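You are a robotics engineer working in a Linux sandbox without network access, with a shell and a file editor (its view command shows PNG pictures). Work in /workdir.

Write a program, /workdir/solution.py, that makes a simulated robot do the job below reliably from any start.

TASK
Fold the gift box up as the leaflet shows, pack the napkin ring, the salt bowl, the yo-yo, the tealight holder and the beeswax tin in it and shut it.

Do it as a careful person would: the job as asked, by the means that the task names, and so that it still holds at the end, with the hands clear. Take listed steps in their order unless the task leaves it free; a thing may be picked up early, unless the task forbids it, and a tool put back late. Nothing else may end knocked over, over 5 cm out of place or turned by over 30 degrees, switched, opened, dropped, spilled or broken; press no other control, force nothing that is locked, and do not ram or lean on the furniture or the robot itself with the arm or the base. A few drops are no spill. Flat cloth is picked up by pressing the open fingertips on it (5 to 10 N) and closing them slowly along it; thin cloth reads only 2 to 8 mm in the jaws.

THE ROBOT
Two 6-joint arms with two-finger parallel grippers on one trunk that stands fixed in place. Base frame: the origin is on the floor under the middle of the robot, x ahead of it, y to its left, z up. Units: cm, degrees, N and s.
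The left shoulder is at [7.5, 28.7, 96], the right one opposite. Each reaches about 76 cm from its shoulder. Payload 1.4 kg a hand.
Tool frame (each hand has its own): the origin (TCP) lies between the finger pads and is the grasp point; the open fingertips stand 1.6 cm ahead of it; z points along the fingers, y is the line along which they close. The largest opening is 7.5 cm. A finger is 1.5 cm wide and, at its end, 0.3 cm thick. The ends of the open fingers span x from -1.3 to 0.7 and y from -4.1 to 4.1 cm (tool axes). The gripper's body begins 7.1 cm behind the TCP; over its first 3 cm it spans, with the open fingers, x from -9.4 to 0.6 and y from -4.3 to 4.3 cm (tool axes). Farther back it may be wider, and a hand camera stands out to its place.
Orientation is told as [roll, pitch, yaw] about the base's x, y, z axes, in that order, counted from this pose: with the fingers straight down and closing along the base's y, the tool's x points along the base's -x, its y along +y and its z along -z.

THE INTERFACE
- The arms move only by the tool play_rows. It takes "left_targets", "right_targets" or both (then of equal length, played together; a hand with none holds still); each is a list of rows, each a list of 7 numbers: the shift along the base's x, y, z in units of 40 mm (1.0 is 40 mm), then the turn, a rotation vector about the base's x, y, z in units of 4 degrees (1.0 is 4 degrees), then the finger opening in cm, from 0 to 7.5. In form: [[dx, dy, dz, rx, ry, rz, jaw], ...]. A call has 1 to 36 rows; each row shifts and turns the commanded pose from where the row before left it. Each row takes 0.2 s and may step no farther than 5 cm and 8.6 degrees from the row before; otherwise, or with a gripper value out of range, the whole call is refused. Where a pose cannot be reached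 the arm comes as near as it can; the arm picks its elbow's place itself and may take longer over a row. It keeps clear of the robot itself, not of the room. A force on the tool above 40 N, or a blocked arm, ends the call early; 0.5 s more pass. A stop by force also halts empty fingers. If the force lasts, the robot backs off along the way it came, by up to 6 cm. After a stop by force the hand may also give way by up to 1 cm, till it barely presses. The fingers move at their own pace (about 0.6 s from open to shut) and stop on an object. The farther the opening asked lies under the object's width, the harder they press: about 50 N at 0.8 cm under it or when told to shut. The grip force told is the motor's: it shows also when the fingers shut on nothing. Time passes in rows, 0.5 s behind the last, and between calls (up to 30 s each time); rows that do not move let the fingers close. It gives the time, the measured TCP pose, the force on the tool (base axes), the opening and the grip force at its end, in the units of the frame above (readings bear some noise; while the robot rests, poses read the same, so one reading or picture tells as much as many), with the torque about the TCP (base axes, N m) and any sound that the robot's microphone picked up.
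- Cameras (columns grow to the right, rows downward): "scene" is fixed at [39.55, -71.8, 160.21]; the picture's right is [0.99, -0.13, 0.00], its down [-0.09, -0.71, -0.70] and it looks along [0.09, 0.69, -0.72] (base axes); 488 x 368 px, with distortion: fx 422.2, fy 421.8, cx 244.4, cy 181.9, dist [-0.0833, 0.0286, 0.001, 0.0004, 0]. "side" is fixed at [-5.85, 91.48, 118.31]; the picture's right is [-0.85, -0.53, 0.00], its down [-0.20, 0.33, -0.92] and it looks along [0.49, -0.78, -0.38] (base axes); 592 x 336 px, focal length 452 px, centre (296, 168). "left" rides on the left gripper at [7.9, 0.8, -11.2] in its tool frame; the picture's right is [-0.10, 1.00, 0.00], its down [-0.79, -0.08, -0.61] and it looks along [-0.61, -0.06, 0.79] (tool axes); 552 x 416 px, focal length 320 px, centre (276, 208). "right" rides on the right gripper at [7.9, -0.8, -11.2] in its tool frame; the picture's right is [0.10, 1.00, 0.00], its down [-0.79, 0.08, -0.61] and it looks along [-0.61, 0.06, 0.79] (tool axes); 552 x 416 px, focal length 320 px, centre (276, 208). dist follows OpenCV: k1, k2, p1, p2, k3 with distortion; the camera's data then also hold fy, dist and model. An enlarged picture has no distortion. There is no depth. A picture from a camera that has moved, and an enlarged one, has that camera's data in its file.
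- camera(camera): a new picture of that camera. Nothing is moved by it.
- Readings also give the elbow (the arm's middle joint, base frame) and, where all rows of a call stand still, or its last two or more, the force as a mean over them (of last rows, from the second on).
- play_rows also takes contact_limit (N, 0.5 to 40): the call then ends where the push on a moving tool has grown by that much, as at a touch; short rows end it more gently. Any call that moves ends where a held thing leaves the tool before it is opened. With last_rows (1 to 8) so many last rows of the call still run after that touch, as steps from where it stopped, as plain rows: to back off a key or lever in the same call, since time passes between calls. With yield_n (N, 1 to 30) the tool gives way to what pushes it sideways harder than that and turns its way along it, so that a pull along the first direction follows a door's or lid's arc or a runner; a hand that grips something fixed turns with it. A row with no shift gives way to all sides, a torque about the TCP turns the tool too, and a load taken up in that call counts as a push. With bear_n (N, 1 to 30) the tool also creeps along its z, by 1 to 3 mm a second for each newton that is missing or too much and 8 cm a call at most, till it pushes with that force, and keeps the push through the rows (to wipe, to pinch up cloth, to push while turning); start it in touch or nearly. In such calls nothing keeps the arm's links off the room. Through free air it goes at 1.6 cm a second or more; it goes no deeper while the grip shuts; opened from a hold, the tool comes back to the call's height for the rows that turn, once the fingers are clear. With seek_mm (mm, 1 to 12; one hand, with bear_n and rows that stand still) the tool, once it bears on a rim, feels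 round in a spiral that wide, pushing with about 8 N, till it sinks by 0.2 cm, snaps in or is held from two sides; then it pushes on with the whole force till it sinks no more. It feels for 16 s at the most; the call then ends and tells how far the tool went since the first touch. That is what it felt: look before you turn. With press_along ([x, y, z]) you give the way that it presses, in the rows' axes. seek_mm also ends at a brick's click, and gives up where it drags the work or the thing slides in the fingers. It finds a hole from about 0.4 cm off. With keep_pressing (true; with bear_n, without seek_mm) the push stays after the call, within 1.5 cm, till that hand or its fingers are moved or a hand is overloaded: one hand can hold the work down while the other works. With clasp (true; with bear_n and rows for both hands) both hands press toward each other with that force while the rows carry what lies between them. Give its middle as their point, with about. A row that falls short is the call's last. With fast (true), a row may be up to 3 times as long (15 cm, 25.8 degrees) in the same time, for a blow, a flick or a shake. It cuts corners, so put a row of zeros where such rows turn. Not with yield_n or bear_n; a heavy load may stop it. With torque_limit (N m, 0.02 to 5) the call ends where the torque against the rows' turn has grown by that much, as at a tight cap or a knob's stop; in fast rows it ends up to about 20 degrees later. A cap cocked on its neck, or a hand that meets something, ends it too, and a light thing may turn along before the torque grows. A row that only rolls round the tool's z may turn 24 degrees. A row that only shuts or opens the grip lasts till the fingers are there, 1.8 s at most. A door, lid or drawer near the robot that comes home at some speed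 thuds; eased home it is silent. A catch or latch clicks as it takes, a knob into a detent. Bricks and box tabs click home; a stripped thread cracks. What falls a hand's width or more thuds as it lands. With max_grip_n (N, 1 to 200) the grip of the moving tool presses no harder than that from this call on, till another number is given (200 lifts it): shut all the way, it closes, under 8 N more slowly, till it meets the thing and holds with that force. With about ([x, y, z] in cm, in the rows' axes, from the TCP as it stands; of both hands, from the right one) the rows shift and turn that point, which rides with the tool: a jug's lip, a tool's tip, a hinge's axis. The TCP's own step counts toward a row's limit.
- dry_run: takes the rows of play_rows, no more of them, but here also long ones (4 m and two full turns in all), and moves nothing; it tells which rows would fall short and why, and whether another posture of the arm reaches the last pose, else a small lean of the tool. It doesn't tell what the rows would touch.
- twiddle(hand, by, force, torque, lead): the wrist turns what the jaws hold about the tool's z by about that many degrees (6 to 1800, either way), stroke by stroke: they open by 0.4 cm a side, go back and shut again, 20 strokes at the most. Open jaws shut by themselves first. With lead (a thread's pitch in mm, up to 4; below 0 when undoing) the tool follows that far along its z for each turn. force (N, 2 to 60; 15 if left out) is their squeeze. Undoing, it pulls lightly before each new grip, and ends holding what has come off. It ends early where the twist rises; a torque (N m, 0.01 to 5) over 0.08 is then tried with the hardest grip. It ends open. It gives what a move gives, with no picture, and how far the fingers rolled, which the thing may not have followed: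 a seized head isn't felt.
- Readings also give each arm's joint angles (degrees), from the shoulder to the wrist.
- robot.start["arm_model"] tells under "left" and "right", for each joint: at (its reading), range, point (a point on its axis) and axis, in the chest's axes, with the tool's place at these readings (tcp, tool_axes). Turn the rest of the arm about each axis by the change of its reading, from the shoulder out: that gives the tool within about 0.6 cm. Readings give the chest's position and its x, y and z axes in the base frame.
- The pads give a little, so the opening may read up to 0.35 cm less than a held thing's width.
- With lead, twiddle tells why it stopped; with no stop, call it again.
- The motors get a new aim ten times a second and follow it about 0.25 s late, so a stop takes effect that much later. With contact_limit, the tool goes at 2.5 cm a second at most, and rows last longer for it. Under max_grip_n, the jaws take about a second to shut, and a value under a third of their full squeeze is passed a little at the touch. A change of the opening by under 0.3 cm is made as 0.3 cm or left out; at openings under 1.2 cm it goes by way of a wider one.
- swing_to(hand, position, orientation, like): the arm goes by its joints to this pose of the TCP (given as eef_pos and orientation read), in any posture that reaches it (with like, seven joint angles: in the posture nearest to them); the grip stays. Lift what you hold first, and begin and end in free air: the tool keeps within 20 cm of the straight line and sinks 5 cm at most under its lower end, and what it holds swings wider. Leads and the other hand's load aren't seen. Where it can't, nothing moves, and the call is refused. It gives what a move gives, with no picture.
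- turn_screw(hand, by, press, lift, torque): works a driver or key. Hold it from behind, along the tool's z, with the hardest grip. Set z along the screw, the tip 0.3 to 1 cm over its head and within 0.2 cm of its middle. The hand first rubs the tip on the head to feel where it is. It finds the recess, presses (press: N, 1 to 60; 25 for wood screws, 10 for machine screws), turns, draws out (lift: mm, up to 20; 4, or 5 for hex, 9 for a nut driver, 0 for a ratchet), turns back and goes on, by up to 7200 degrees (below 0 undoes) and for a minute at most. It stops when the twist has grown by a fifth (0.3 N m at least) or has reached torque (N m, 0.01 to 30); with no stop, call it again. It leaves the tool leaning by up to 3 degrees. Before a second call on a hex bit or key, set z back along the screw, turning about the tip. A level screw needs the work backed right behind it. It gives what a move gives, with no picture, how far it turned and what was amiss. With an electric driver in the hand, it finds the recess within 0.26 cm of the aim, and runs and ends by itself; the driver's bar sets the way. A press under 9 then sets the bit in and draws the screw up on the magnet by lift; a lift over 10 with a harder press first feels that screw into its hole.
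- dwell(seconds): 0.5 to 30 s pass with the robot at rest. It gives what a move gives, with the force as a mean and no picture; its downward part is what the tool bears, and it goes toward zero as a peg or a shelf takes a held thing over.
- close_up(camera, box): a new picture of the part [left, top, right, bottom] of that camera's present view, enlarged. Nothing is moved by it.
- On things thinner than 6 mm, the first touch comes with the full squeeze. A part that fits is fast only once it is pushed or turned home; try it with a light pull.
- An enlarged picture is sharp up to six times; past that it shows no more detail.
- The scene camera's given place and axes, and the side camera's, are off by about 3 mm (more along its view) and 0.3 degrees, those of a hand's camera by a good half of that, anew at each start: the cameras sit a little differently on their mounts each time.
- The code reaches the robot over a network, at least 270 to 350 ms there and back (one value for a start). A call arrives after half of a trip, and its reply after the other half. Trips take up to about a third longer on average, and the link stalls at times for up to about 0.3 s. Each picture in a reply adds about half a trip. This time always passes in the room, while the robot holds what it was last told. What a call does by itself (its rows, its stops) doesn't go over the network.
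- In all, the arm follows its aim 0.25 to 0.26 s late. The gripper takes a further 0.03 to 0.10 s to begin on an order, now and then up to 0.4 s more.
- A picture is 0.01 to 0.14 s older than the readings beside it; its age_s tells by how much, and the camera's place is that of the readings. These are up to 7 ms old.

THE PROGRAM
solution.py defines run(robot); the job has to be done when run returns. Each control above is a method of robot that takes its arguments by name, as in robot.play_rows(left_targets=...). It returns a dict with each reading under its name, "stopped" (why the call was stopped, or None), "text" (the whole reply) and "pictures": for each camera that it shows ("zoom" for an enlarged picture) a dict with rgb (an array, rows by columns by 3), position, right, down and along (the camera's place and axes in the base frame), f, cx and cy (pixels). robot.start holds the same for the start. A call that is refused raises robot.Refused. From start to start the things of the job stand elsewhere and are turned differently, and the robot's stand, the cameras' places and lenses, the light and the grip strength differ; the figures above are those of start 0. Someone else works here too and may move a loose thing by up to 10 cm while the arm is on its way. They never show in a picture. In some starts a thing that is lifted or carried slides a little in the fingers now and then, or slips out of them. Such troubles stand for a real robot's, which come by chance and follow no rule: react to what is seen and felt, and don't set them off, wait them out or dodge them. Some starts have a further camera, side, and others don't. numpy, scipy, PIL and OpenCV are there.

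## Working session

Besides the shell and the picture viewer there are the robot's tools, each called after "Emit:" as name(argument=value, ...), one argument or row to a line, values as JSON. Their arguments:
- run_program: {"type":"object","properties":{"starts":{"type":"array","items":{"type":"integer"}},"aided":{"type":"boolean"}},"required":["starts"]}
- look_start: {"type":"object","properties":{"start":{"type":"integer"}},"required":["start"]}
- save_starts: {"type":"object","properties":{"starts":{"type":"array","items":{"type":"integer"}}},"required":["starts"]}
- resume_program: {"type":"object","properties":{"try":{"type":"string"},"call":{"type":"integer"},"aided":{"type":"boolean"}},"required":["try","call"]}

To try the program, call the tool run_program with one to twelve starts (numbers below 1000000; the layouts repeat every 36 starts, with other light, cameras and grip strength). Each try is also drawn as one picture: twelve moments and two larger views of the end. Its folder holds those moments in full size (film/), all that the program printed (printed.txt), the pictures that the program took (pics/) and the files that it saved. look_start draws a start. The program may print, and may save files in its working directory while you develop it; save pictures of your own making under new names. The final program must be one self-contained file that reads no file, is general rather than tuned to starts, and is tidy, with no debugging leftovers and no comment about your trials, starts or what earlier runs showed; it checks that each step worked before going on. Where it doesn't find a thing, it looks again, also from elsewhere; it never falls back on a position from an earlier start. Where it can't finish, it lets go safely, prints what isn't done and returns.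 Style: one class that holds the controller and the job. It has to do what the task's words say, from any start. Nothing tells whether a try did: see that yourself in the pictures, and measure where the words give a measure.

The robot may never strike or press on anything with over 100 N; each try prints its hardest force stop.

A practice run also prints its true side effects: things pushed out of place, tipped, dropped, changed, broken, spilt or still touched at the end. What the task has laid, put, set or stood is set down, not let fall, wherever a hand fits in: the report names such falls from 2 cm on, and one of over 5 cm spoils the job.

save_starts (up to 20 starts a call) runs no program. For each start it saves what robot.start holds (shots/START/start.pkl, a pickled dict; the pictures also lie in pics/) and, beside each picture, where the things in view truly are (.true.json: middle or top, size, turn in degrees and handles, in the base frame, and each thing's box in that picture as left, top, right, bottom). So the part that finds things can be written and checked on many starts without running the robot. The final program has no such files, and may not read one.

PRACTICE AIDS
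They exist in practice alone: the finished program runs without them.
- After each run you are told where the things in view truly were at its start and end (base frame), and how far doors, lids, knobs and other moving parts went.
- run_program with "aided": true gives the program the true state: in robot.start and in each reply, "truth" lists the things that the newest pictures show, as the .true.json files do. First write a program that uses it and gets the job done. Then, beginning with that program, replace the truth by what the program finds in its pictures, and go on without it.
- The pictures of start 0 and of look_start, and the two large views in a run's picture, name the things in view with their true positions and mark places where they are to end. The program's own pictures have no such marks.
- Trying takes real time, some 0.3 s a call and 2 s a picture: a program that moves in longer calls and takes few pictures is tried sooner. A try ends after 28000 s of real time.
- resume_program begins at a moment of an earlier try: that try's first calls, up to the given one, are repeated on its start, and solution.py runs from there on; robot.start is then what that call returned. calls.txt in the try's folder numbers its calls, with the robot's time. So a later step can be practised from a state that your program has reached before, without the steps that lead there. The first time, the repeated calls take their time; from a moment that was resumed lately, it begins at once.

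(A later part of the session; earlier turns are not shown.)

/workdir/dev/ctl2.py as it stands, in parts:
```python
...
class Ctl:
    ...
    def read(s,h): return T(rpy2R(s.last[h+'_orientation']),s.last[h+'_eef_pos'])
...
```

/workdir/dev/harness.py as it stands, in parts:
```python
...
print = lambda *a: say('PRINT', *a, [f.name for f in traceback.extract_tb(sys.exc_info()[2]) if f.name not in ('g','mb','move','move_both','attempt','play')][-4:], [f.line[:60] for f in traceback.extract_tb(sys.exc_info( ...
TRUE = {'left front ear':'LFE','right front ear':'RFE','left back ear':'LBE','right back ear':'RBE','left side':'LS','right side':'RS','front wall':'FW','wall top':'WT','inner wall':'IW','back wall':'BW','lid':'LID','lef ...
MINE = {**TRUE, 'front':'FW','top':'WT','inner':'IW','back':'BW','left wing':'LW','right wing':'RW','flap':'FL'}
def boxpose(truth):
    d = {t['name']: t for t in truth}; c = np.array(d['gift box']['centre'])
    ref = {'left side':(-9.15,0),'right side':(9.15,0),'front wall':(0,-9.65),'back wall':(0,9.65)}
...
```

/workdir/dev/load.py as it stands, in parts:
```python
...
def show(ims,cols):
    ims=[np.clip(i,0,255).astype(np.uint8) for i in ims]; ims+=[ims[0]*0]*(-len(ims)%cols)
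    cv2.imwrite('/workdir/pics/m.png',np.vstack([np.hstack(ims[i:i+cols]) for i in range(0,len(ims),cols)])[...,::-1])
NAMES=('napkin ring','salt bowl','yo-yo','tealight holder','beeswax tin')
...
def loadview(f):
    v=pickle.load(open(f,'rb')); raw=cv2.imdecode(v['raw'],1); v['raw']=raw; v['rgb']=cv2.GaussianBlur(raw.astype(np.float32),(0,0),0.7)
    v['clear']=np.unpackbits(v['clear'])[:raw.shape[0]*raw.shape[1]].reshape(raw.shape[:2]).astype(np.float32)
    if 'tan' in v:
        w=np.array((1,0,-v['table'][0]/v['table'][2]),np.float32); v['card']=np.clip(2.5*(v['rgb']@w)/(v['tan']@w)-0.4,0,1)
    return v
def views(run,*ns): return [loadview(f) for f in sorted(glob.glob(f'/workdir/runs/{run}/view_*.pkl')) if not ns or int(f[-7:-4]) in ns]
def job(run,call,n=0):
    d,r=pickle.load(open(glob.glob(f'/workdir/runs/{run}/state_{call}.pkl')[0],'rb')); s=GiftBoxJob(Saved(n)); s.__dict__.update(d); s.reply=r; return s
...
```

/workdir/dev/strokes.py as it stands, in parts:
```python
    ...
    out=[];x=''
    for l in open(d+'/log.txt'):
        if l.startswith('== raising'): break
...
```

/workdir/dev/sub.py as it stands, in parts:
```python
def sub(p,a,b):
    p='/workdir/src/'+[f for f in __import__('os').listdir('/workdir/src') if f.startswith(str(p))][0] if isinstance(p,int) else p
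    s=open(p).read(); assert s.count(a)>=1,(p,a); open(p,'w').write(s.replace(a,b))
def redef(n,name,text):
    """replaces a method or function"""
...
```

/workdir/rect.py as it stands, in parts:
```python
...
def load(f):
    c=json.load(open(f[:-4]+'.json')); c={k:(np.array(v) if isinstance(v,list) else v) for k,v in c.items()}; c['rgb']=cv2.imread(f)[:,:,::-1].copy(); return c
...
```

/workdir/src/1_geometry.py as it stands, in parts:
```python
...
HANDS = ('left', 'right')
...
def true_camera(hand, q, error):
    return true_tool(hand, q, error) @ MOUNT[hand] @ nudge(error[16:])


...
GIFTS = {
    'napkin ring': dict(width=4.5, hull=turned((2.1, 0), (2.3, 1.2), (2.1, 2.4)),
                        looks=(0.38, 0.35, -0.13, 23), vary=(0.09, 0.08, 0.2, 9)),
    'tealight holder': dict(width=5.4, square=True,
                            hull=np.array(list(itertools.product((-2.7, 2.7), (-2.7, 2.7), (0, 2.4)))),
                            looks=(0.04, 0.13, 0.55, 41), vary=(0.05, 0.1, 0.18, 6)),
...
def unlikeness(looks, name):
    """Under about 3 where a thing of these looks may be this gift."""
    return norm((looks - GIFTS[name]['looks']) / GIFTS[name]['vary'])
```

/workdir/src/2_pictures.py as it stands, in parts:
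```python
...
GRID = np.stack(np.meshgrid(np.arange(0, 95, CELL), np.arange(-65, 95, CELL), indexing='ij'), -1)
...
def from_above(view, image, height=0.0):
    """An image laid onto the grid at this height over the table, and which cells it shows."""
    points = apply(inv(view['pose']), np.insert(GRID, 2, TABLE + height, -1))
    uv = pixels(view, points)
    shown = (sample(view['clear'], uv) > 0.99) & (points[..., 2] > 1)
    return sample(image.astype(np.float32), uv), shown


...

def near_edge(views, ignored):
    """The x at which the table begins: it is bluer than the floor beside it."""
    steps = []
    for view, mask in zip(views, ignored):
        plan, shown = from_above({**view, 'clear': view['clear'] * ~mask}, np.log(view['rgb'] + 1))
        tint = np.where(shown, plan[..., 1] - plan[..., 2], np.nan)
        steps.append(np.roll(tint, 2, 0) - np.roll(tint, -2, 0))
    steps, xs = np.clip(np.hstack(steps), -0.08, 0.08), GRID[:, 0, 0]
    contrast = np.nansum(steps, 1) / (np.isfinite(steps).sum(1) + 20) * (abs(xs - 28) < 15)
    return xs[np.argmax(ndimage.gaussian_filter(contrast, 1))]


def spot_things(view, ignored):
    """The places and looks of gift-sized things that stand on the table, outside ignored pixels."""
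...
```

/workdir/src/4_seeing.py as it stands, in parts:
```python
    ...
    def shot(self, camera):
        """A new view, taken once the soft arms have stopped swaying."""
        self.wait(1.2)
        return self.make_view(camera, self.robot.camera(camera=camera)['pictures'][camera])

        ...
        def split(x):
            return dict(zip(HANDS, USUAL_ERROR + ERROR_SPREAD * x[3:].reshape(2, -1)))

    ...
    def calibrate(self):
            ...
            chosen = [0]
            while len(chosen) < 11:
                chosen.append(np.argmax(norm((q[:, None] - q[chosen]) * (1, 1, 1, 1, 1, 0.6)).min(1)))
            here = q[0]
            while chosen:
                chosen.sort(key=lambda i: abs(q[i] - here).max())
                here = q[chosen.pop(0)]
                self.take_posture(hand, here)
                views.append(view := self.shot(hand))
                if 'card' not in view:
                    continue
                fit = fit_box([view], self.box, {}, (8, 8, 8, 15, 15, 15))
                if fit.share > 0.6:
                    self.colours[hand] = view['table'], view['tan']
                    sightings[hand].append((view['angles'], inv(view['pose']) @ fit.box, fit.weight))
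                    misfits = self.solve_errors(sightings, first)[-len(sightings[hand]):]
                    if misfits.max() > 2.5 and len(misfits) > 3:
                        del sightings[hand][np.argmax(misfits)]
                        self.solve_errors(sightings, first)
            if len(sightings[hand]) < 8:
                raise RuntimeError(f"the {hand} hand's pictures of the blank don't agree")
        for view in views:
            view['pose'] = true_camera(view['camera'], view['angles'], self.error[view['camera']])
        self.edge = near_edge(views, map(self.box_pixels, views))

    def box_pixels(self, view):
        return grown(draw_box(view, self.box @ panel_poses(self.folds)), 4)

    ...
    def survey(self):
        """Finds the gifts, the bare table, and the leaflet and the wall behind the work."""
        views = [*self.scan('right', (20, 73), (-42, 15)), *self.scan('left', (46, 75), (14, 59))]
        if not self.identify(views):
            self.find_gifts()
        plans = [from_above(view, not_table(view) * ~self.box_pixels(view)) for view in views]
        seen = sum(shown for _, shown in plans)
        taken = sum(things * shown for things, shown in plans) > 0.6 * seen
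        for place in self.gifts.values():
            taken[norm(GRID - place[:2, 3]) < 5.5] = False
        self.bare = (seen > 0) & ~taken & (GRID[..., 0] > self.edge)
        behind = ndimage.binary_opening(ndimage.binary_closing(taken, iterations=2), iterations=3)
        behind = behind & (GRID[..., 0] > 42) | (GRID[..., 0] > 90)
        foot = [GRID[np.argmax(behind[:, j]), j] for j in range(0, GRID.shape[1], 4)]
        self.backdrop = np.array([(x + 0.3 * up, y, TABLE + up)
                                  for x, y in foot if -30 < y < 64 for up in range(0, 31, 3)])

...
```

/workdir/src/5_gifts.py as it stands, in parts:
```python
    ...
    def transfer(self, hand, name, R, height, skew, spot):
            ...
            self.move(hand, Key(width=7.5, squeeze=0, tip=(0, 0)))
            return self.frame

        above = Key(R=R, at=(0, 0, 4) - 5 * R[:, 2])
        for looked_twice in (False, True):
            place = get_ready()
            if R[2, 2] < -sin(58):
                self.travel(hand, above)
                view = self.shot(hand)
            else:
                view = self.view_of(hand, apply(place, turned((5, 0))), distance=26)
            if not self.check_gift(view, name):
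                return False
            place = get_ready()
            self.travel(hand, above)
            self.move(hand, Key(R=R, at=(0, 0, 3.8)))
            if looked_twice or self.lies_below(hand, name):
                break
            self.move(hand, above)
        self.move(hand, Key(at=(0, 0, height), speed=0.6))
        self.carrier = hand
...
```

```bash
cd /workdir && cat > /tmp/a.py <<'E'
exec(open('/workdir/dev/load.py').read())
vs=[loadview(f'/workdir/runs/117_start31/view_{n}.pkl') for n in (489,493,496,500)]
for v in vs:
    print({k[:4]:p[:2,3].round(1).tolist() for k,p in v['gifts'].items()})
    print('  true',{t['name'][:4]:t['centre'][:2] for t in v['truth'] if t['name'] in NAMES})
    s=job('117_start31',482,31); s.box=v['box']
    for xy,l in spot_things(v,s.box_pixels(v)): print('   ',xy,l,[round(float(unlikeness(l,n)),1) for n in GIFTS])
show([v['raw'] for v in vs],2)
E
python3 /tmp/a.py
```

```text
{'teal': [61.0, -18.0], 'salt': [46.0, -27.0], 'yo-y': [58.0, -27.0], 'bees': [38.0, -31.0], 'napk': [52.0, -21.0]}
  true {'napk': [51.3, -28.2], 'salt': [46.1, -27.1], 'yo-y': [57.8, -27.2], 'teal': [60.6, -18.2], 'bees': [37.8, -31.1]}
    [ 46.5 -27.5] [ 0.22  0.39  0.28 33.25] [3.0, 4.9, 1.0, 4.4, 4.0]
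    [ 58.5 -27.5] [ 0.76  0.22 -0.08 30.25] [4.7, 15.0, 11.6, 0.9, 11.1]
{'teal': [61.0, -18.0], 'salt': [46.0, -27.0], 'yo-y': [58.0, -27.0], 'bees': [38.0, -31.0], 'napk': [52.0, -21.0]}
  true {'napk': [51.3, -28.2], 'salt': [46.1, -27.1], 'yo-y': [57.8, -27.2], 'teal': [60.6, -18.2], 'bees': [37.8, -31.1]}
    [ 38. -31.] [ 0.1   0.79  0.79 18.  ] [7.8, 7.8, 6.7, 9.8, 1.6]
    [ 43.  -37.5] [ 0.08  0.24  0.05 30.25] [3.8, 3.6, 3.1, 4.2, 3.3]
    [ 46. -27.] [ 0.23  0.42  0.01 27.5 ] [2.1, 6.0, 1.2, 4.3, 4.1]
{'salt': [46.1, -26.9], 'bees': [37.8, -30.8]}
  true {'napk': [51.3, -28.2], 'salt': [46.1, -27.1], 'yo-y': [57.8, -27.2], 'teal': [60.6, -18.2], 'bees': [37.8, -31.1]}
    [ 47. -27.] [ 0.23  0.42  0.28 36.75] [3.2, 5.0, 1.3, 4.7, 4.5]
    [ 51.5 -28. ] [ 0.41  0.43 -0.03 34.75] [1.8, 8.7, 4.3, 3.6, 6.8]
    [ 58.5 -27. ] [ 0.78  0.22  0.05 34.25] [5.0, 15.1, 11.8, 1.3, 11.3]
    [ 61. -18.] [ 0.06  0.21  0.75 48.75] [6.6, 1.9, 5.6, 6.5, 5.6]
{'teal': [61.0, -17.8], 'salt': [46.1, -26.9], 'yo-y': [57.9, -26.9], 'bees': [37.8, -30.8], 'napk': [46.6, -27.2]}
  true {'napk': [51.3, -28.2], 'salt': [46.1, -27.1], 'yo-y': [57.8, -27.2], 'teal': [60.6, -18.2], 'bees': [37.8, -31.1]}
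    [ 46.5 -27. ] [ 0.24  0.45  0.03 32.5 ] [2.4, 6.0, 1.0, 4.5, 4.6]
    [ 60. -17.] [ 0.07  0.21  0.58 33.5 ] [5.3, 1.7, 4.2, 5.3, 2.7]
```

View /workdir/pics/m.png

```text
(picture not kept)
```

```bash
cd /workdir && cat > /tmp/b.py <<'E'
exec(open('/workdir/dev/load.py').read())
import os,re
best={}
for d in sorted(glob.glob('/workdir/runs/1[01]*_start*'))+[]:
    n=int(d.split('start')[1])
    if not os.path.exists(d+'/log.txt'): continue
    m=re.search(r'== finding the gifts call (\d+)',open(d+'/log.txt').read())
    m0=re.search(r'== finding the blank call (\d+)',open(d+'/log.txt').read())
    if m and m0 and glob.glob(d+'/view_*'): best[n]=(os.path.basename(d),int(m0[1]),int(m[1]))
print(best)
pickle.dump(best,open('/tmp/best.pkl','wb'))
ims=[]
for n,(d,c0,c) in sorted(best.items()):
    s=job(d,c,n)
    vs=[loadview(f) for f in sorted(glob.glob(f'/workdir/runs/{d}/view_*.pkl')) if 8<int(f.split('_')[-1][:-4])<=c]
    vs=[v for v in vs if v['camera'] in HANDS]
    pl=[]
    for v in vs:
        v['pose']=true_camera(v['camera'],v['angles'],s.error[v['camera']])
        p,sh=from_above(v,v['rgb']); pl.append(np.where(sh[...,None],p,np.nan))
    im=np.nan_to_num(np.nanmedian(pl,0))*1.3
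    im=im[:,:200].copy()
    b=s.bare[:,:200]; im[b^ndimage.binary_erosion(b)]=(255,0,0)
    for y in (-50,-40,-30): im[:6,int((y+65)*2)]=255
    im=np.ascontiguousarray(im[::-1,::-1].clip(0,255).astype(np.uint8)); cv2.putText(im,str(n),(2,185),0,.5,(255,255,0))
    ims.append(im)
show(ims,7)
E
python3 /tmp/b.py 2>&1 | grep -v Warn | tail -3 | cut -c1-1500
```

```text
  im=np.nan_to_num(np.nanmedian(pl,0))*1.3
{0: ('115_start0', 79, 128), 1: ('104_start1', 80, 116), 11: ('104_start11', 79, 112), 12: ('104_start12', 80, 123), 13: ('104_start13', 79, 121), 2: ('104_start2', 79, 115), 3: ('104_start3', 80, 116), 34: ('104_start34', 80, 114), 4: ('104_start4', 79, 112), 6: ('115_start6', 79, 118), 8: ('115_start8', 80, 117), 9: ('117_start9', 81, 120), 14: ('115_start14', 80, 122), 15: ('115_start15', 80, 120), 16: ('115_start16', 79, 118), 17: ('115_start17', 80, 123), 18: ('115_start18', 79, 109), 19: ('115_start19', 80, 113), 5: ('115_start5', 79, 118), 7: ('115_start7', 81, 126), 22: ('117_start22', 80, 127), 23: ('117_start23', 80, 116), 24: ('117_start24', 79, 112), 25: ('117_start25', 78, 126), 26: ('117_start26', 79, 109), 27: ('117_start27', 79, 125), 29: ('117_start29', 79, 119), 30: ('117_start30', 79, 116), 31: ('117_start31', 79, 109), 32: ('117_start32', 78, 114), 33: ('117_start33', 80, 120)}
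```

View /workdir/pics/m.png

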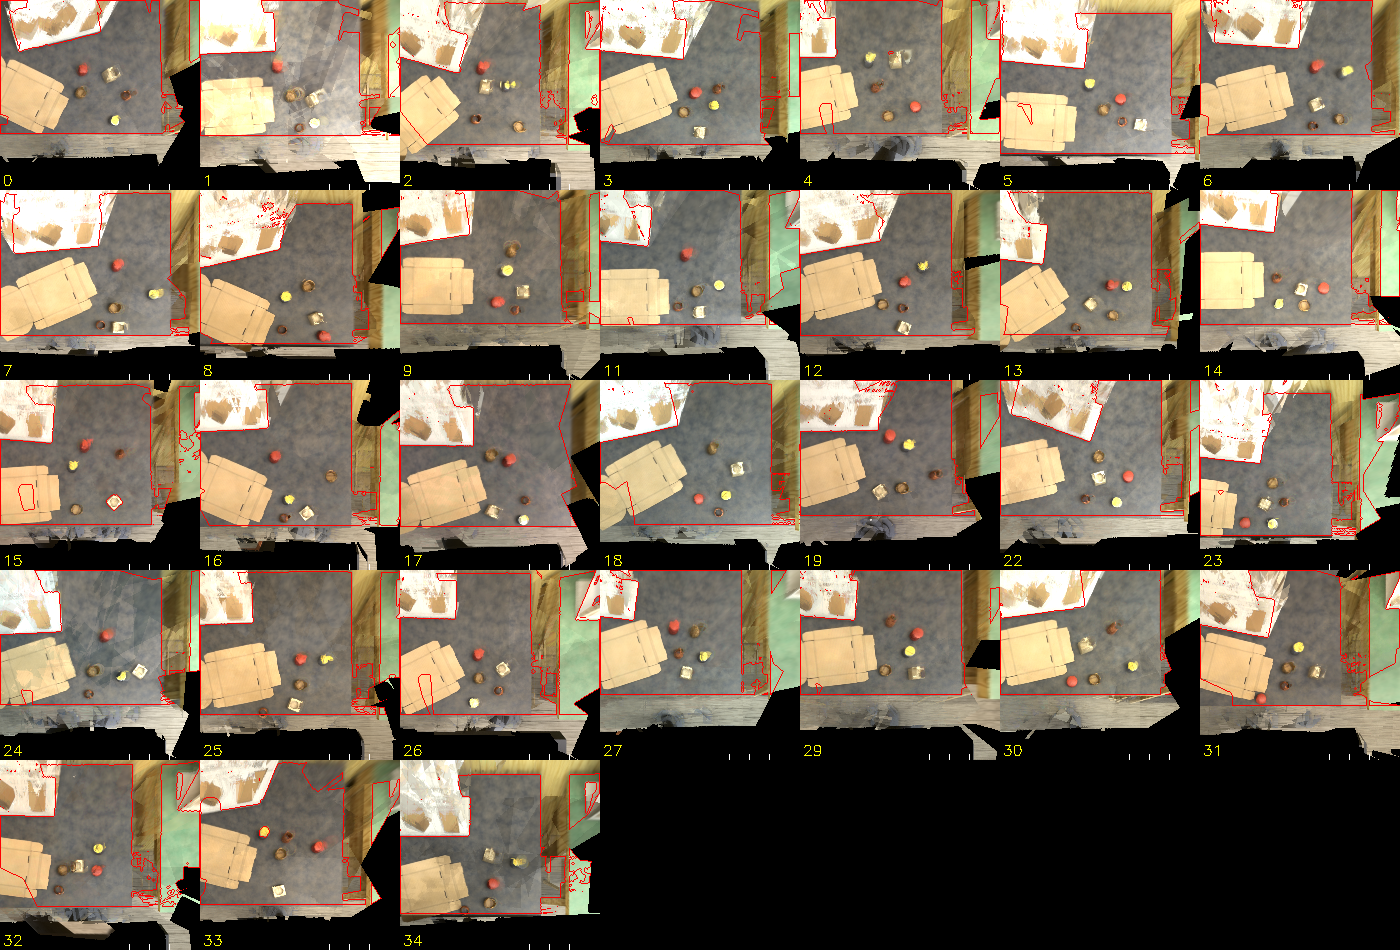

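```bash
cd /workdir && cat dev/sub.py && cat > /tmp/e.py <<'E'
exec(open('/workdir/dev/sub.py').read())
sub(2,'''def near_edge(views, ignored):
    """The x at which the table begins: it is bluer than the floor beside it."""
    steps = []
    for view, mask in zip(views, ignored):
        plan, shown = from_above({**view, 'clear': view['clear'] * ~mask}, np.log(view['rgb'] + 1))
        tint = np.where(shown, plan[..., 1] - plan[..., 2], np.nan)
        steps.append(np.roll(tint, 2, 0) - np.roll(tint, -2, 0))
    steps, xs = np.clip(np.hstack(steps), -0.08, 0.08), GRID[:, 0, 0]
    contrast = np.nansum(steps, 1) / (np.isfinite(steps).sum(1) + 20) * (abs(xs - 28) < 15)
    return xs[np.argmax(ndimage.gaussian_filter(contrast, 1))]
''','''def table_edge(views, ignored, axis, least, most):
    """Where the table begins along x or y, within these limits: it is bluer than the floor beside it."""
    steps = []
    for view, mask in zip(views, ignored):
        plan, shown = from_above({**view, 'clear': view['clear'] * ~mask}, np.log(view['rgb'] + 1))
        tint = np.where(shown, plan[..., 1] - plan[..., 2], np.nan).swapaxes(0, axis)
        steps.append(np.roll(tint, 2, 0) - np.roll(tint, -2, 0))
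    steps, places = np.clip(np.hstack(steps), -0.08, 0.08), np.unique(GRID[..., axis])
    contrast = np.nansum(steps, 1) / (np.isfinite(steps).sum(1) + 20) * (places > least) * (places < most)
    return places[np.argmax(ndimage.gaussian_filter(contrast, 1))]
''')
sub(4,"self.edge = near_edge(views, map(self.box_pixels, views))","self.edge = table_edge(views, map(self.box_pixels, views), 0, 13, 43)")
E
python3 /tmp/e.py; cat > /tmp/c.py <<'E'
exec(open('/workdir/dev/load.py').read())
best=pickle.load(open('/tmp/best.pkl','rb'))
g=ndimage.gaussian_filter; last=[0]
def gf(a,s):
    last[0]=g(a,s); return last[0]
ndimage.gaussian_filter=gf
for n,(d,c0,c) in sorted(best.items()):
    s=job(d,c,n)
    vs=[loadview(f) for f in sorted(glob.glob(f'/workdir/runs/{d}/view_*.pkl')) if c0<int(f.split('_')[-1][:-4])<=c]
    e=table_edge(vs,map(s.box_pixels,vs),1,-58,-24); C=last[0]; ys=np.unique(GRID[...,1]); o=C*(abs(ys-e)>2.5)
    print(n,e,'%.3f'%C.max(),ys[o.argmax()],'%.3f'%o.max(),s.edge,end=' | ')
E
python3 /tmp/c.py
```

```text
def sub(p,a,b):
    p='/workdir/src/'+[f for f in __import__('os').listdir('/workdir/src') if f.startswith(str(p))][0] if isinstance(p,int) else p
    s=open(p).read(); assert s.count(a)>=1,(p,a); open(p,'w').write(s.replace(a,b))
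def redef(n,name,text):
    """replaces a method or function"""
    import re,glob
    p=glob.glob(f'/workdir/src/{n}_*.py')[0]; s=open(p).read()
    m=re.search(r'^( *)def %s\(.*?(?=^\1(?:def |@|# ---|[A-Za-z])|^[A-Za-z#]|\Z)'%name,s,re.S|re.M) if False else None
    L=s.split('\n'); i=next(k for k,l in enumerate(L) if l.lstrip().startswith(f'def {name}(')); ind=len(L[i])-len(L[i].lstrip()); j=i+1
    while j<len(L) and (not L[j].strip() or len(L[j])-len(L[j].lstrip())>ind): j+=1
    while not L[j-1].strip(): j-=1
    open(p,'w').write('\n'.join(L[:i]+(text.strip('\n').split('\n') if text else [])+L[j+(not text):]))
0 -46.0 0.060 -57.0 0.038 27.5 | 1 -45.5 0.054 -56.5 0.034 26.5 | 2 -35.0 0.056 -46.0 0.025 22.0 | 3 -45.5 0.065 -55.5 0.055 22.0 | 4 -36.5 0.059 -48.5 0.037 27.5 | 5 -51.0 0.058 -35.5 0.005 17.5 | 6 -51.0 0.064 -36.0 0.009 27.0 | 7 -51.0 0.059 -57.0 0.011 21.5 | 8 -41.5 0.057 -49.5 0.031 17.5 | 9 -46.0 0.057 -57.0 0.038 27.5 | 11 -36.0 0.063 -47.5 0.032 27.0 | 12 -41.5 0.064 -50.0 0.019 21.5 | 13 -41.5 0.062 -52.5 0.023 22.0 | 14 -41.0 0.052 -51.0 0.028 27.0 | 15 -41.0 0.061 -52.0 0.039 22.0 | 16 -41.0 0.066 -52.5 0.026 21.5 | 17 -51.0 0.016 -25.0 0.007 21.0 | 18 -51.0 0.060 -43.0 0.006 22.0 | 19 -41.5 0.058 -49.0 0.030 26.5 | 22 -46.0 0.069 -56.5 0.042 26.5 | 23 -31.0 0.061 -34.5 0.024 16.5 | 24 -46.0 0.058 -57.0 0.044 27.0 | 25 -41.0 0.070 -51.5 0.030 22.0 | 26 -31.0 0.069 -43.0 0.038 22.0 | 27 -36.5 0.064 -46.5 0.035 32.0 | 29 -46.0 0.059 -53.5 0.021 32.0 | 30 -45.5 0.049 -37.5 0.003 32.0 | 31 -36.0 0.060 -48.0 0.034 26.5 | 32 -31.5 0.067 -43.0 0.034 21.0 | 33 -36.5 0.063 -40.5 0.037 22.0 | 34 -36.0 0.058 -47.5 0.028 17.5 | 
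```

```bash
cd /workdir && cat > /tmp/e.py <<'E'
exec(open('/workdir/dev/sub.py').read())
sub(2,"""np.log(view['rgb'] + 1))
        tint = np.where(shown, plan[..., 1] - plan[..., 2], np.nan).swapaxes(0, axis)""","""np.log((view['rgb'] + 1) / view['table']))
        tint = np.where(shown, np.minimum(plan[..., 1] - plan[..., 2], 0.25), np.nan).swapaxes(0, axis)""")
sub(4,"""                views.append(view := self.shot(hand))
                if 'card' not in view:
                    continue
""","""                view = self.shot(hand)
                if 'card' not in view:
                    continue
                views.append(view)
""")
sub(4,"""        self.bare = (seen > 0) & ~taken & (GRID[..., 0] > self.edge)
""","""        end = table_edge(views, map(self.box_pixels, views), 1, -58, -27)
        self.bare = (seen > 0) & ~taken & (GRID > (self.edge, end)).all(-1)
""")
E
python3 /tmp/e.py; cat >> /tmp/c.py <<'E'
    vs=[loadview(f) for f in sorted(glob.glob(f'/workdir/runs/{d}/view_*.pkl')) if 9<int(f.split('_')[-1][:-4])<=c0]
    for v in vs: v['pose']=true_camera(v['camera'],v['angles'],s.error[v['camera']])
    vs=[v for v in vs if 'card' in v]
    e=table_edge(vs,map(s.box_pixels,vs),0,13,43); C=last[0]; ys=np.unique(GRID[...,0]); o=C*(abs(ys-e)>2.5)
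    print(e,'%.3f'%C.max(),'%.3f'%o.max())
E
python3 /tmp/c.py
```

```text
0 -46.0 0.058 -31.5 0.005 27.5 | 27.5 0.063 0.007
1 -45.5 0.053 -30.5 0.007 26.5 | 26.5 0.049 0.014
2 -35.0 0.056 -45.5 0.013 22.0 | 22.0 0.046 0.009
3 -45.5 0.065 -30.5 0.008 22.0 | 22.0 0.066 0.010
4 -36.0 0.059 -48.5 0.012 27.5 | 27.5 0.044 0.014
5 -51.0 0.059 -35.5 0.005 17.5 | 17.5 0.051 0.005
6 -51.0 0.064 -36.0 0.008 27.0 | 27.0 0.062 0.005
7 -50.5 0.058 -36.0 0.008 21.5 | 29.5 0.016 0.016
8 -41.5 0.059 -49.5 0.013 17.5 | 17.5 0.041 0.009
9 -46.0 0.054 -57.0 0.006 27.5 | 27.5 0.065 0.006
11 -35.5 0.063 -38.5 0.014 27.0 | 27.0 0.065 0.009
12 -41.0 0.064 -49.0 0.016 21.5 | 21.5 0.048 0.020
13 -41.0 0.061 -53.0 0.024 22.0 | 22.0 0.032 0.012
14 -41.0 0.052 -25.5 0.006 27.0 | 27.0 0.041 0.006
15 -41.0 0.060 -52.5 0.008 22.0 | 22.0 0.042 0.007
16 -41.0 0.066 -53.0 0.011 21.5 | 21.5 0.066 0.008
17 -51.0 0.016 -25.0 0.007 21.0 | 21.0 0.043 0.011
18 -51.0 0.060 -43.0 0.006 22.0 | 22.0 0.044 0.008
19 -41.5 0.056 -46.0 0.011 26.5 | 26.5 0.025 0.013
22 -46.0 0.068 -56.5 0.022 26.5 | 26.5 0.057 0.009
23 -31.0 0.062 -57.0 0.015 16.5 | 16.5 0.064 0.019
24 -46.0 0.057 -25.0 0.010 27.0 | 27.0 0.047 0.007
25 -41.0 0.070 -52.5 0.012 22.0 | 22.0 0.048 0.014
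26 -31.0 0.069 -36.0 0.017 22.0 | 22.0 0.057 0.009
27 -36.0 0.063 -47.0 0.013 32.0 | 32.0 0.057 0.005
29 -46.0 0.059 -53.0 0.005 32.0 | 32.0 0.057 0.003
30 -45.5 0.049 -37.5 0.003 32.0 | 32.0 0.037 0.013
31 -36.0 0.059 -48.5 0.008 26.5 | 26.5 0.043 0.003
32 -31.0 0.066 -42.0 0.011 21.0 | 21.0 0.064 0.015
33 -36.5 0.063 -39.5 0.010 22.0 | 22.0 0.051 0.009
34 -35.5 0.060 -48.0 0.011 17.5 | 17.5 0.048 0.013
```

```bash
cd /workdir && cat > /tmp/c2.py <<'E'
exec(open('/workdir/dev/load.py').read())
best=pickle.load(open('/tmp/best.pkl','rb'))
for n in (7,19):
    d,c0,c=best[n]; s=job(d,c,n)
    vs=[loadview(f) for f in sorted(glob.glob(f'/workdir/runs/{d}/view_*.pkl')) if 9<int(f.split('_')[-1][:-4])<=c0]
    T=[]
    for v in vs:
        v['pose']=true_camera(v['camera'],v['angles'],s.error[v['camera']])
        p,sh=from_above({**v,'clear':v['clear']*~s.box_pixels(v)},np.log((v['rgb']+1)/v['table'])); T.append(np.where(sh,p[...,1]-p[...,2],np.nan))
    print(n,s.colours,len(vs)); print(np.nanmedian(np.hstack(T),1)[30:70].round(2))
E
python3 /tmp/c2.py 2>&1 | grep -v -i warn; grep cal runs/115_start7/log.txt | head -1; ls runs/115_start7/view* | head -30 | tr '\n' ' ' | sed 's/runs.115_start7.view_//g'
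```

```text
  return fnb._ureduce(a, func=_nanmedian, keepdims=keepdims,
7 {'left': (array([89.7 , 86.1 , 80.07], dtype=float32), array([183.25, 153.39, 109.22], dtype=float32)), 'right': (array([96.9 , 92.61, 86.51], dtype=float32), array([202.34, 170.08, 123.81], dtype=float32))} 22
[0.06 0.05 0.05 0.05 0.04 0.05 0.04 0.05 0.04 0.04 0.04 0.04 0.04 0.04 0.02 0.01 0.01 0.01 0.01 0.02 0.02 0.02 0.02 0.03 0.03 0.03 0.03 0.03 0.04 0.03 0.03 0.02 0.02 0.01 0.01 0.01 0.01 0.01 0.01
 0.01]
19 {'left': (array([68.45, 63.4 , 56.17], dtype=float32), array([163.77, 136.21,  97.21], dtype=float32)), 'right': (array([82.23, 77.1 , 72.75], dtype=float32), array([180.14, 147.73, 106.32], dtype=float32))} 22
[ 0.06  0.06  0.06  0.06  0.06  0.06  0.05  0.05  0.05  0.05  0.05  0.04  0.04  0.04  0.04  0.04  0.03  0.03  0.03  0.03  0.02  0.02  0.02  0.01 -0.01 -0.02 -0.02 -0.02 -0.02 -0.02 -0.02 -0.02 -0.02
 -0.01 -0.01 -0.01 -0.02 -0.02 -0.01 -0.02]
cal 22 0.7 err0.1,-0.1,-0.1 edge 21.5
002.pkl 004.pkl 006.pkl 008.pkl 013.pkl 016.pkl 019.pkl 022.pkl 025.pkl 028.pkl 031.pkl 034.pkl 037.pkl 041.pkl 044.pkl 051.pkl 054.pkl 057.pkl 060.pkl 063.pkl 066.pkl 069.pkl 072.pkl 075.pkl 078.pkl 081.pkl 085.pkl 088.pkl 091.pkl 094.pkl 
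```

```bash
cd /workdir && cat > /tmp/c3.py <<'E'
exec(open('/workdir/dev/load.py').read())
import warnings; warnings.simplefilter('ignore')
best=pickle.load(open('/tmp/best.pkl','rb')); D={}
for n,(d,c0,c) in sorted(best.items()):
    s=job(d,c,n)
    vs=[loadview(f) for f in sorted(glob.glob(f'/workdir/runs/{d}/view_*.pkl')) if 9<int(f.split('_')[-1][:-4])<=c]
    P=[]
    for v in vs:
        if 'card' not in v: continue
        v['pose']=true_camera(v['camera'],v['angles'],s.error[v['camera']])
        p,sh=from_above({**v,'clear':v['clear']*~s.box_pixels(v)},np.log((v['rgb']+1)/v['table'])); P.append(np.where(sh[...,None],p,np.nan).astype(np.float16))
    D[n]=(s.edge,np.array(P))
pickle.dump(D,open('/tmp/plans.pkl','wb'))
E
python3 /tmp/c3.py; cat > /tmp/c4.py <<'E'
exec(open('/workdir/dev/load.py').read())
import warnings; warnings.simplefilter('ignore')
D=pickle.load(open('/tmp/plans.pkl','rb'))
END_={0:-46,1:-45.5,2:-35,3:-45.5,4:-36,5:-51,6:-51,7:-50.5,8:-41.5,9:-46,11:-35.5,12:-41,13:-41,14:-41,15:-41,16:-41,17:-51,18:-51,19:-41.5,22:-46,23:-31,24:-46,25:-41,26:-31,27:-36,29:-46,30:-45.5,31:-36,32:-31,33:-36.5,34:-35.5}
def con(P,axis,lam,k,cl,clb):
    P=P.astype(np.float32).swapaxes(1,1+axis)
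    def step(a,c): return np.clip(np.roll(a,k,1)-np.roll(a,-k,1),-c,c)/c
    t=step(np.minimum(P[...,1]-P[...,2],.25),cl); b=step(P[...,1],clb)
    return (np.nansum(t,(0,2))+lam*abs(np.nansum(b,2)).sum(0))/(np.isfinite(t).sum((0,2))+20)
for par in ((0,2,.08,.2),(.5,2,.08,.2),(1,2,.08,.2),(0,1,.05,.2),(.5,1,.05,.15),(1,1,.05,.15),(1,1,.05,.3),(2,1,.05,.15)):
    out=[]
    for axis,lo,hi in ((0,13,43),(1,-58,-27)):
        R=[]
        for n,(e,P) in D.items():
            e=END_[n] if axis else e; pl=np.unique(GRID[...,axis]); C=ndimage.gaussian_filter(con(P,axis,*par)*(pl>lo)*(pl<hi),1)
            R.append((round(float(C[abs(pl-e)<1.1].max()/C[abs(pl-e)>2.1].max()),2),n))
        out.append(sorted(R)[:4])
    print(par,*out)
E
python3 /tmp/c4.py
```

```text
(0, 2, 0.08, 0.2) [(0.8, 7), (1.7, 19), (1.95, 13), (1.95, 26)] [(4.29, 33), (4.3, 9), (4.48, 22), (4.69, 0)]
(0.5, 2, 0.08, 0.2) [(1.35, 7), (1.87, 26), (2.21, 12), (2.22, 13)] [(2.33, 8), (2.42, 22), (2.44, 13), (2.56, 16)]
(1, 2, 0.08, 0.2) [(1.65, 7), (1.83, 26), (2.08, 4), (2.09, 12)] [(1.63, 13), (1.64, 16), (1.67, 14), (1.7, 15)]
(0, 1, 0.05, 0.2) [(1.23, 7), (2.22, 13), (2.32, 26), (2.65, 19)] [(4.75, 8), (5.02, 22), (5.22, 2), (5.67, 9)]
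(0.5, 1, 0.05, 0.15) [(1.5, 7), (2.06, 26), (2.08, 4), (2.47, 13)] [(2.1, 8), (2.35, 13), (2.53, 16), (2.64, 12)]
(1, 1, 0.05, 0.15) [(1.65, 7), (1.82, 4), (1.95, 26), (2.08, 33)] [(1.48, 13), (1.5, 8), (1.59, 16), (1.73, 15)]
(1, 1, 0.05, 0.3) [(1.72, 7), (1.86, 26), (2.08, 4), (2.63, 33)] [(1.65, 8), (1.65, 16), (1.67, 13), (1.92, 12)]
(2, 1, 0.05, 0.15) [(1.63, 4), (1.73, 7), (1.73, 33), (1.86, 26)] [(0.93, 13), (0.98, 8), (0.99, 16), (1.09, 33)]
```

```bash
cd /workdir && cat > /tmp/e.py <<'E'
exec(open('/workdir/dev/sub.py').read())
redef(2,'table_edge','''
def table_edge(views, ignored, axis, least, most):
    """Where the table begins along x or y, within these limits.

    It is bluer than the floor beside it, and either brighter or darker, as the light falls.
    """
    contrast, count = 0, 20
    for view, mask in zip(views, ignored):
        _, green, blue = np.log((view['rgb'] + 1) / view['table']).transpose(2, 0, 1)
        cues = np.dstack([np.minimum(green - blue, 0.25) / 0.05, green / 0.3])
        plan, shown = from_above({**view, 'clear': view['clear'] * ~mask}, cues)
        plan = np.where(shown[..., None], plan, np.nan).swapaxes(0, axis)
        steps = np.clip(np.roll(plan, 1, 0) - np.roll(plan, -1, 0), -1, 1)
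        tint, brightness = np.nansum(steps, 1).T
        contrast, count = contrast + tint + 0.6 * abs(brightness), count + np.isfinite(steps[..., 0]).sum(1)
    places = np.unique(GRID[..., axis])
    return places[np.argmax(ndimage.gaussian_filter(contrast / count * (places > least) * (places < most), 1))]
''')
E
python3 /tmp/e.py; python3 /tmp/c.py | awk '{printf "%s end %s %.1f  edge %s/%s %.1f\n",$1,$2,$3/$5,$6,$8,$9/$10}' | paste - - 
```

```text
0 end -46.0 2.7  edge 27.5/27.5 6.8	1 end -45.5 3.0  edge 26.5/26.5 4.0
2 end -35.5 2.2  edge 22.0/21.5 5.8	3 end -45.5 2.1  edge 22.0/22.0 6.4
4 end -36.5 2.7  edge 27.5/27.5 3.0	5 end -51.0 8.7  edge 17.5/17.5 7.2
6 end -51.0 6.0  edge 27.0/27.0 6.3	7 end -50.5 6.2  edge 21.5/22.0 1.7
8 end -41.5 2.4  edge 17.5/17.5 4.7	9 end -46.0 2.3  edge 27.5/27.5 7.6
11 end -35.5 2.8  edge 27.0/27.0 6.0	12 end -41.0 2.8  edge 21.5/21.5 4.6
13 end -41.0 1.6  edge 22.0/22.0 3.2	14 end -41.0 2.1  edge 27.0/27.0 5.9
15 end -41.0 1.6  edge 22.0/22.0 6.4	16 end -41.0 1.8  edge 21.5/21.5 6.5
17 end -51.0 2.6  edge 21.0/21.0 4.2	18 end -51.0 7.9  edge 22.0/22.0 5.5
19 end -41.0 2.2  edge 26.5/26.5 3.5	22 end -46.0 1.8  edge 26.5/26.5 7.4
23 end -31.0 2.2  edge 16.5/16.5 3.9	24 end -46.0 2.7  edge 27.0/27.0 6.3
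25 end -41.0 2.0  edge 22.0/22.0 4.4	26 end -31.0 3.5  edge 22.0/22.0 5.4
27 end -36.0 2.1  edge 32.0/32.0 6.1	29 end -46.5 2.8  edge 32.0/32.0 8.2
30 end -45.5 8.2  edge 32.0/31.5 4.0	31 end -36.0 2.7  edge 26.5/27.0 8.1
32 end -31.5 2.2  edge 21.0/21.0 4.7	33 end -36.5 2.5  edge 22.0/22.0 3.5
34 end -35.5 2.4  edge 17.5/17.0 4.5	
```

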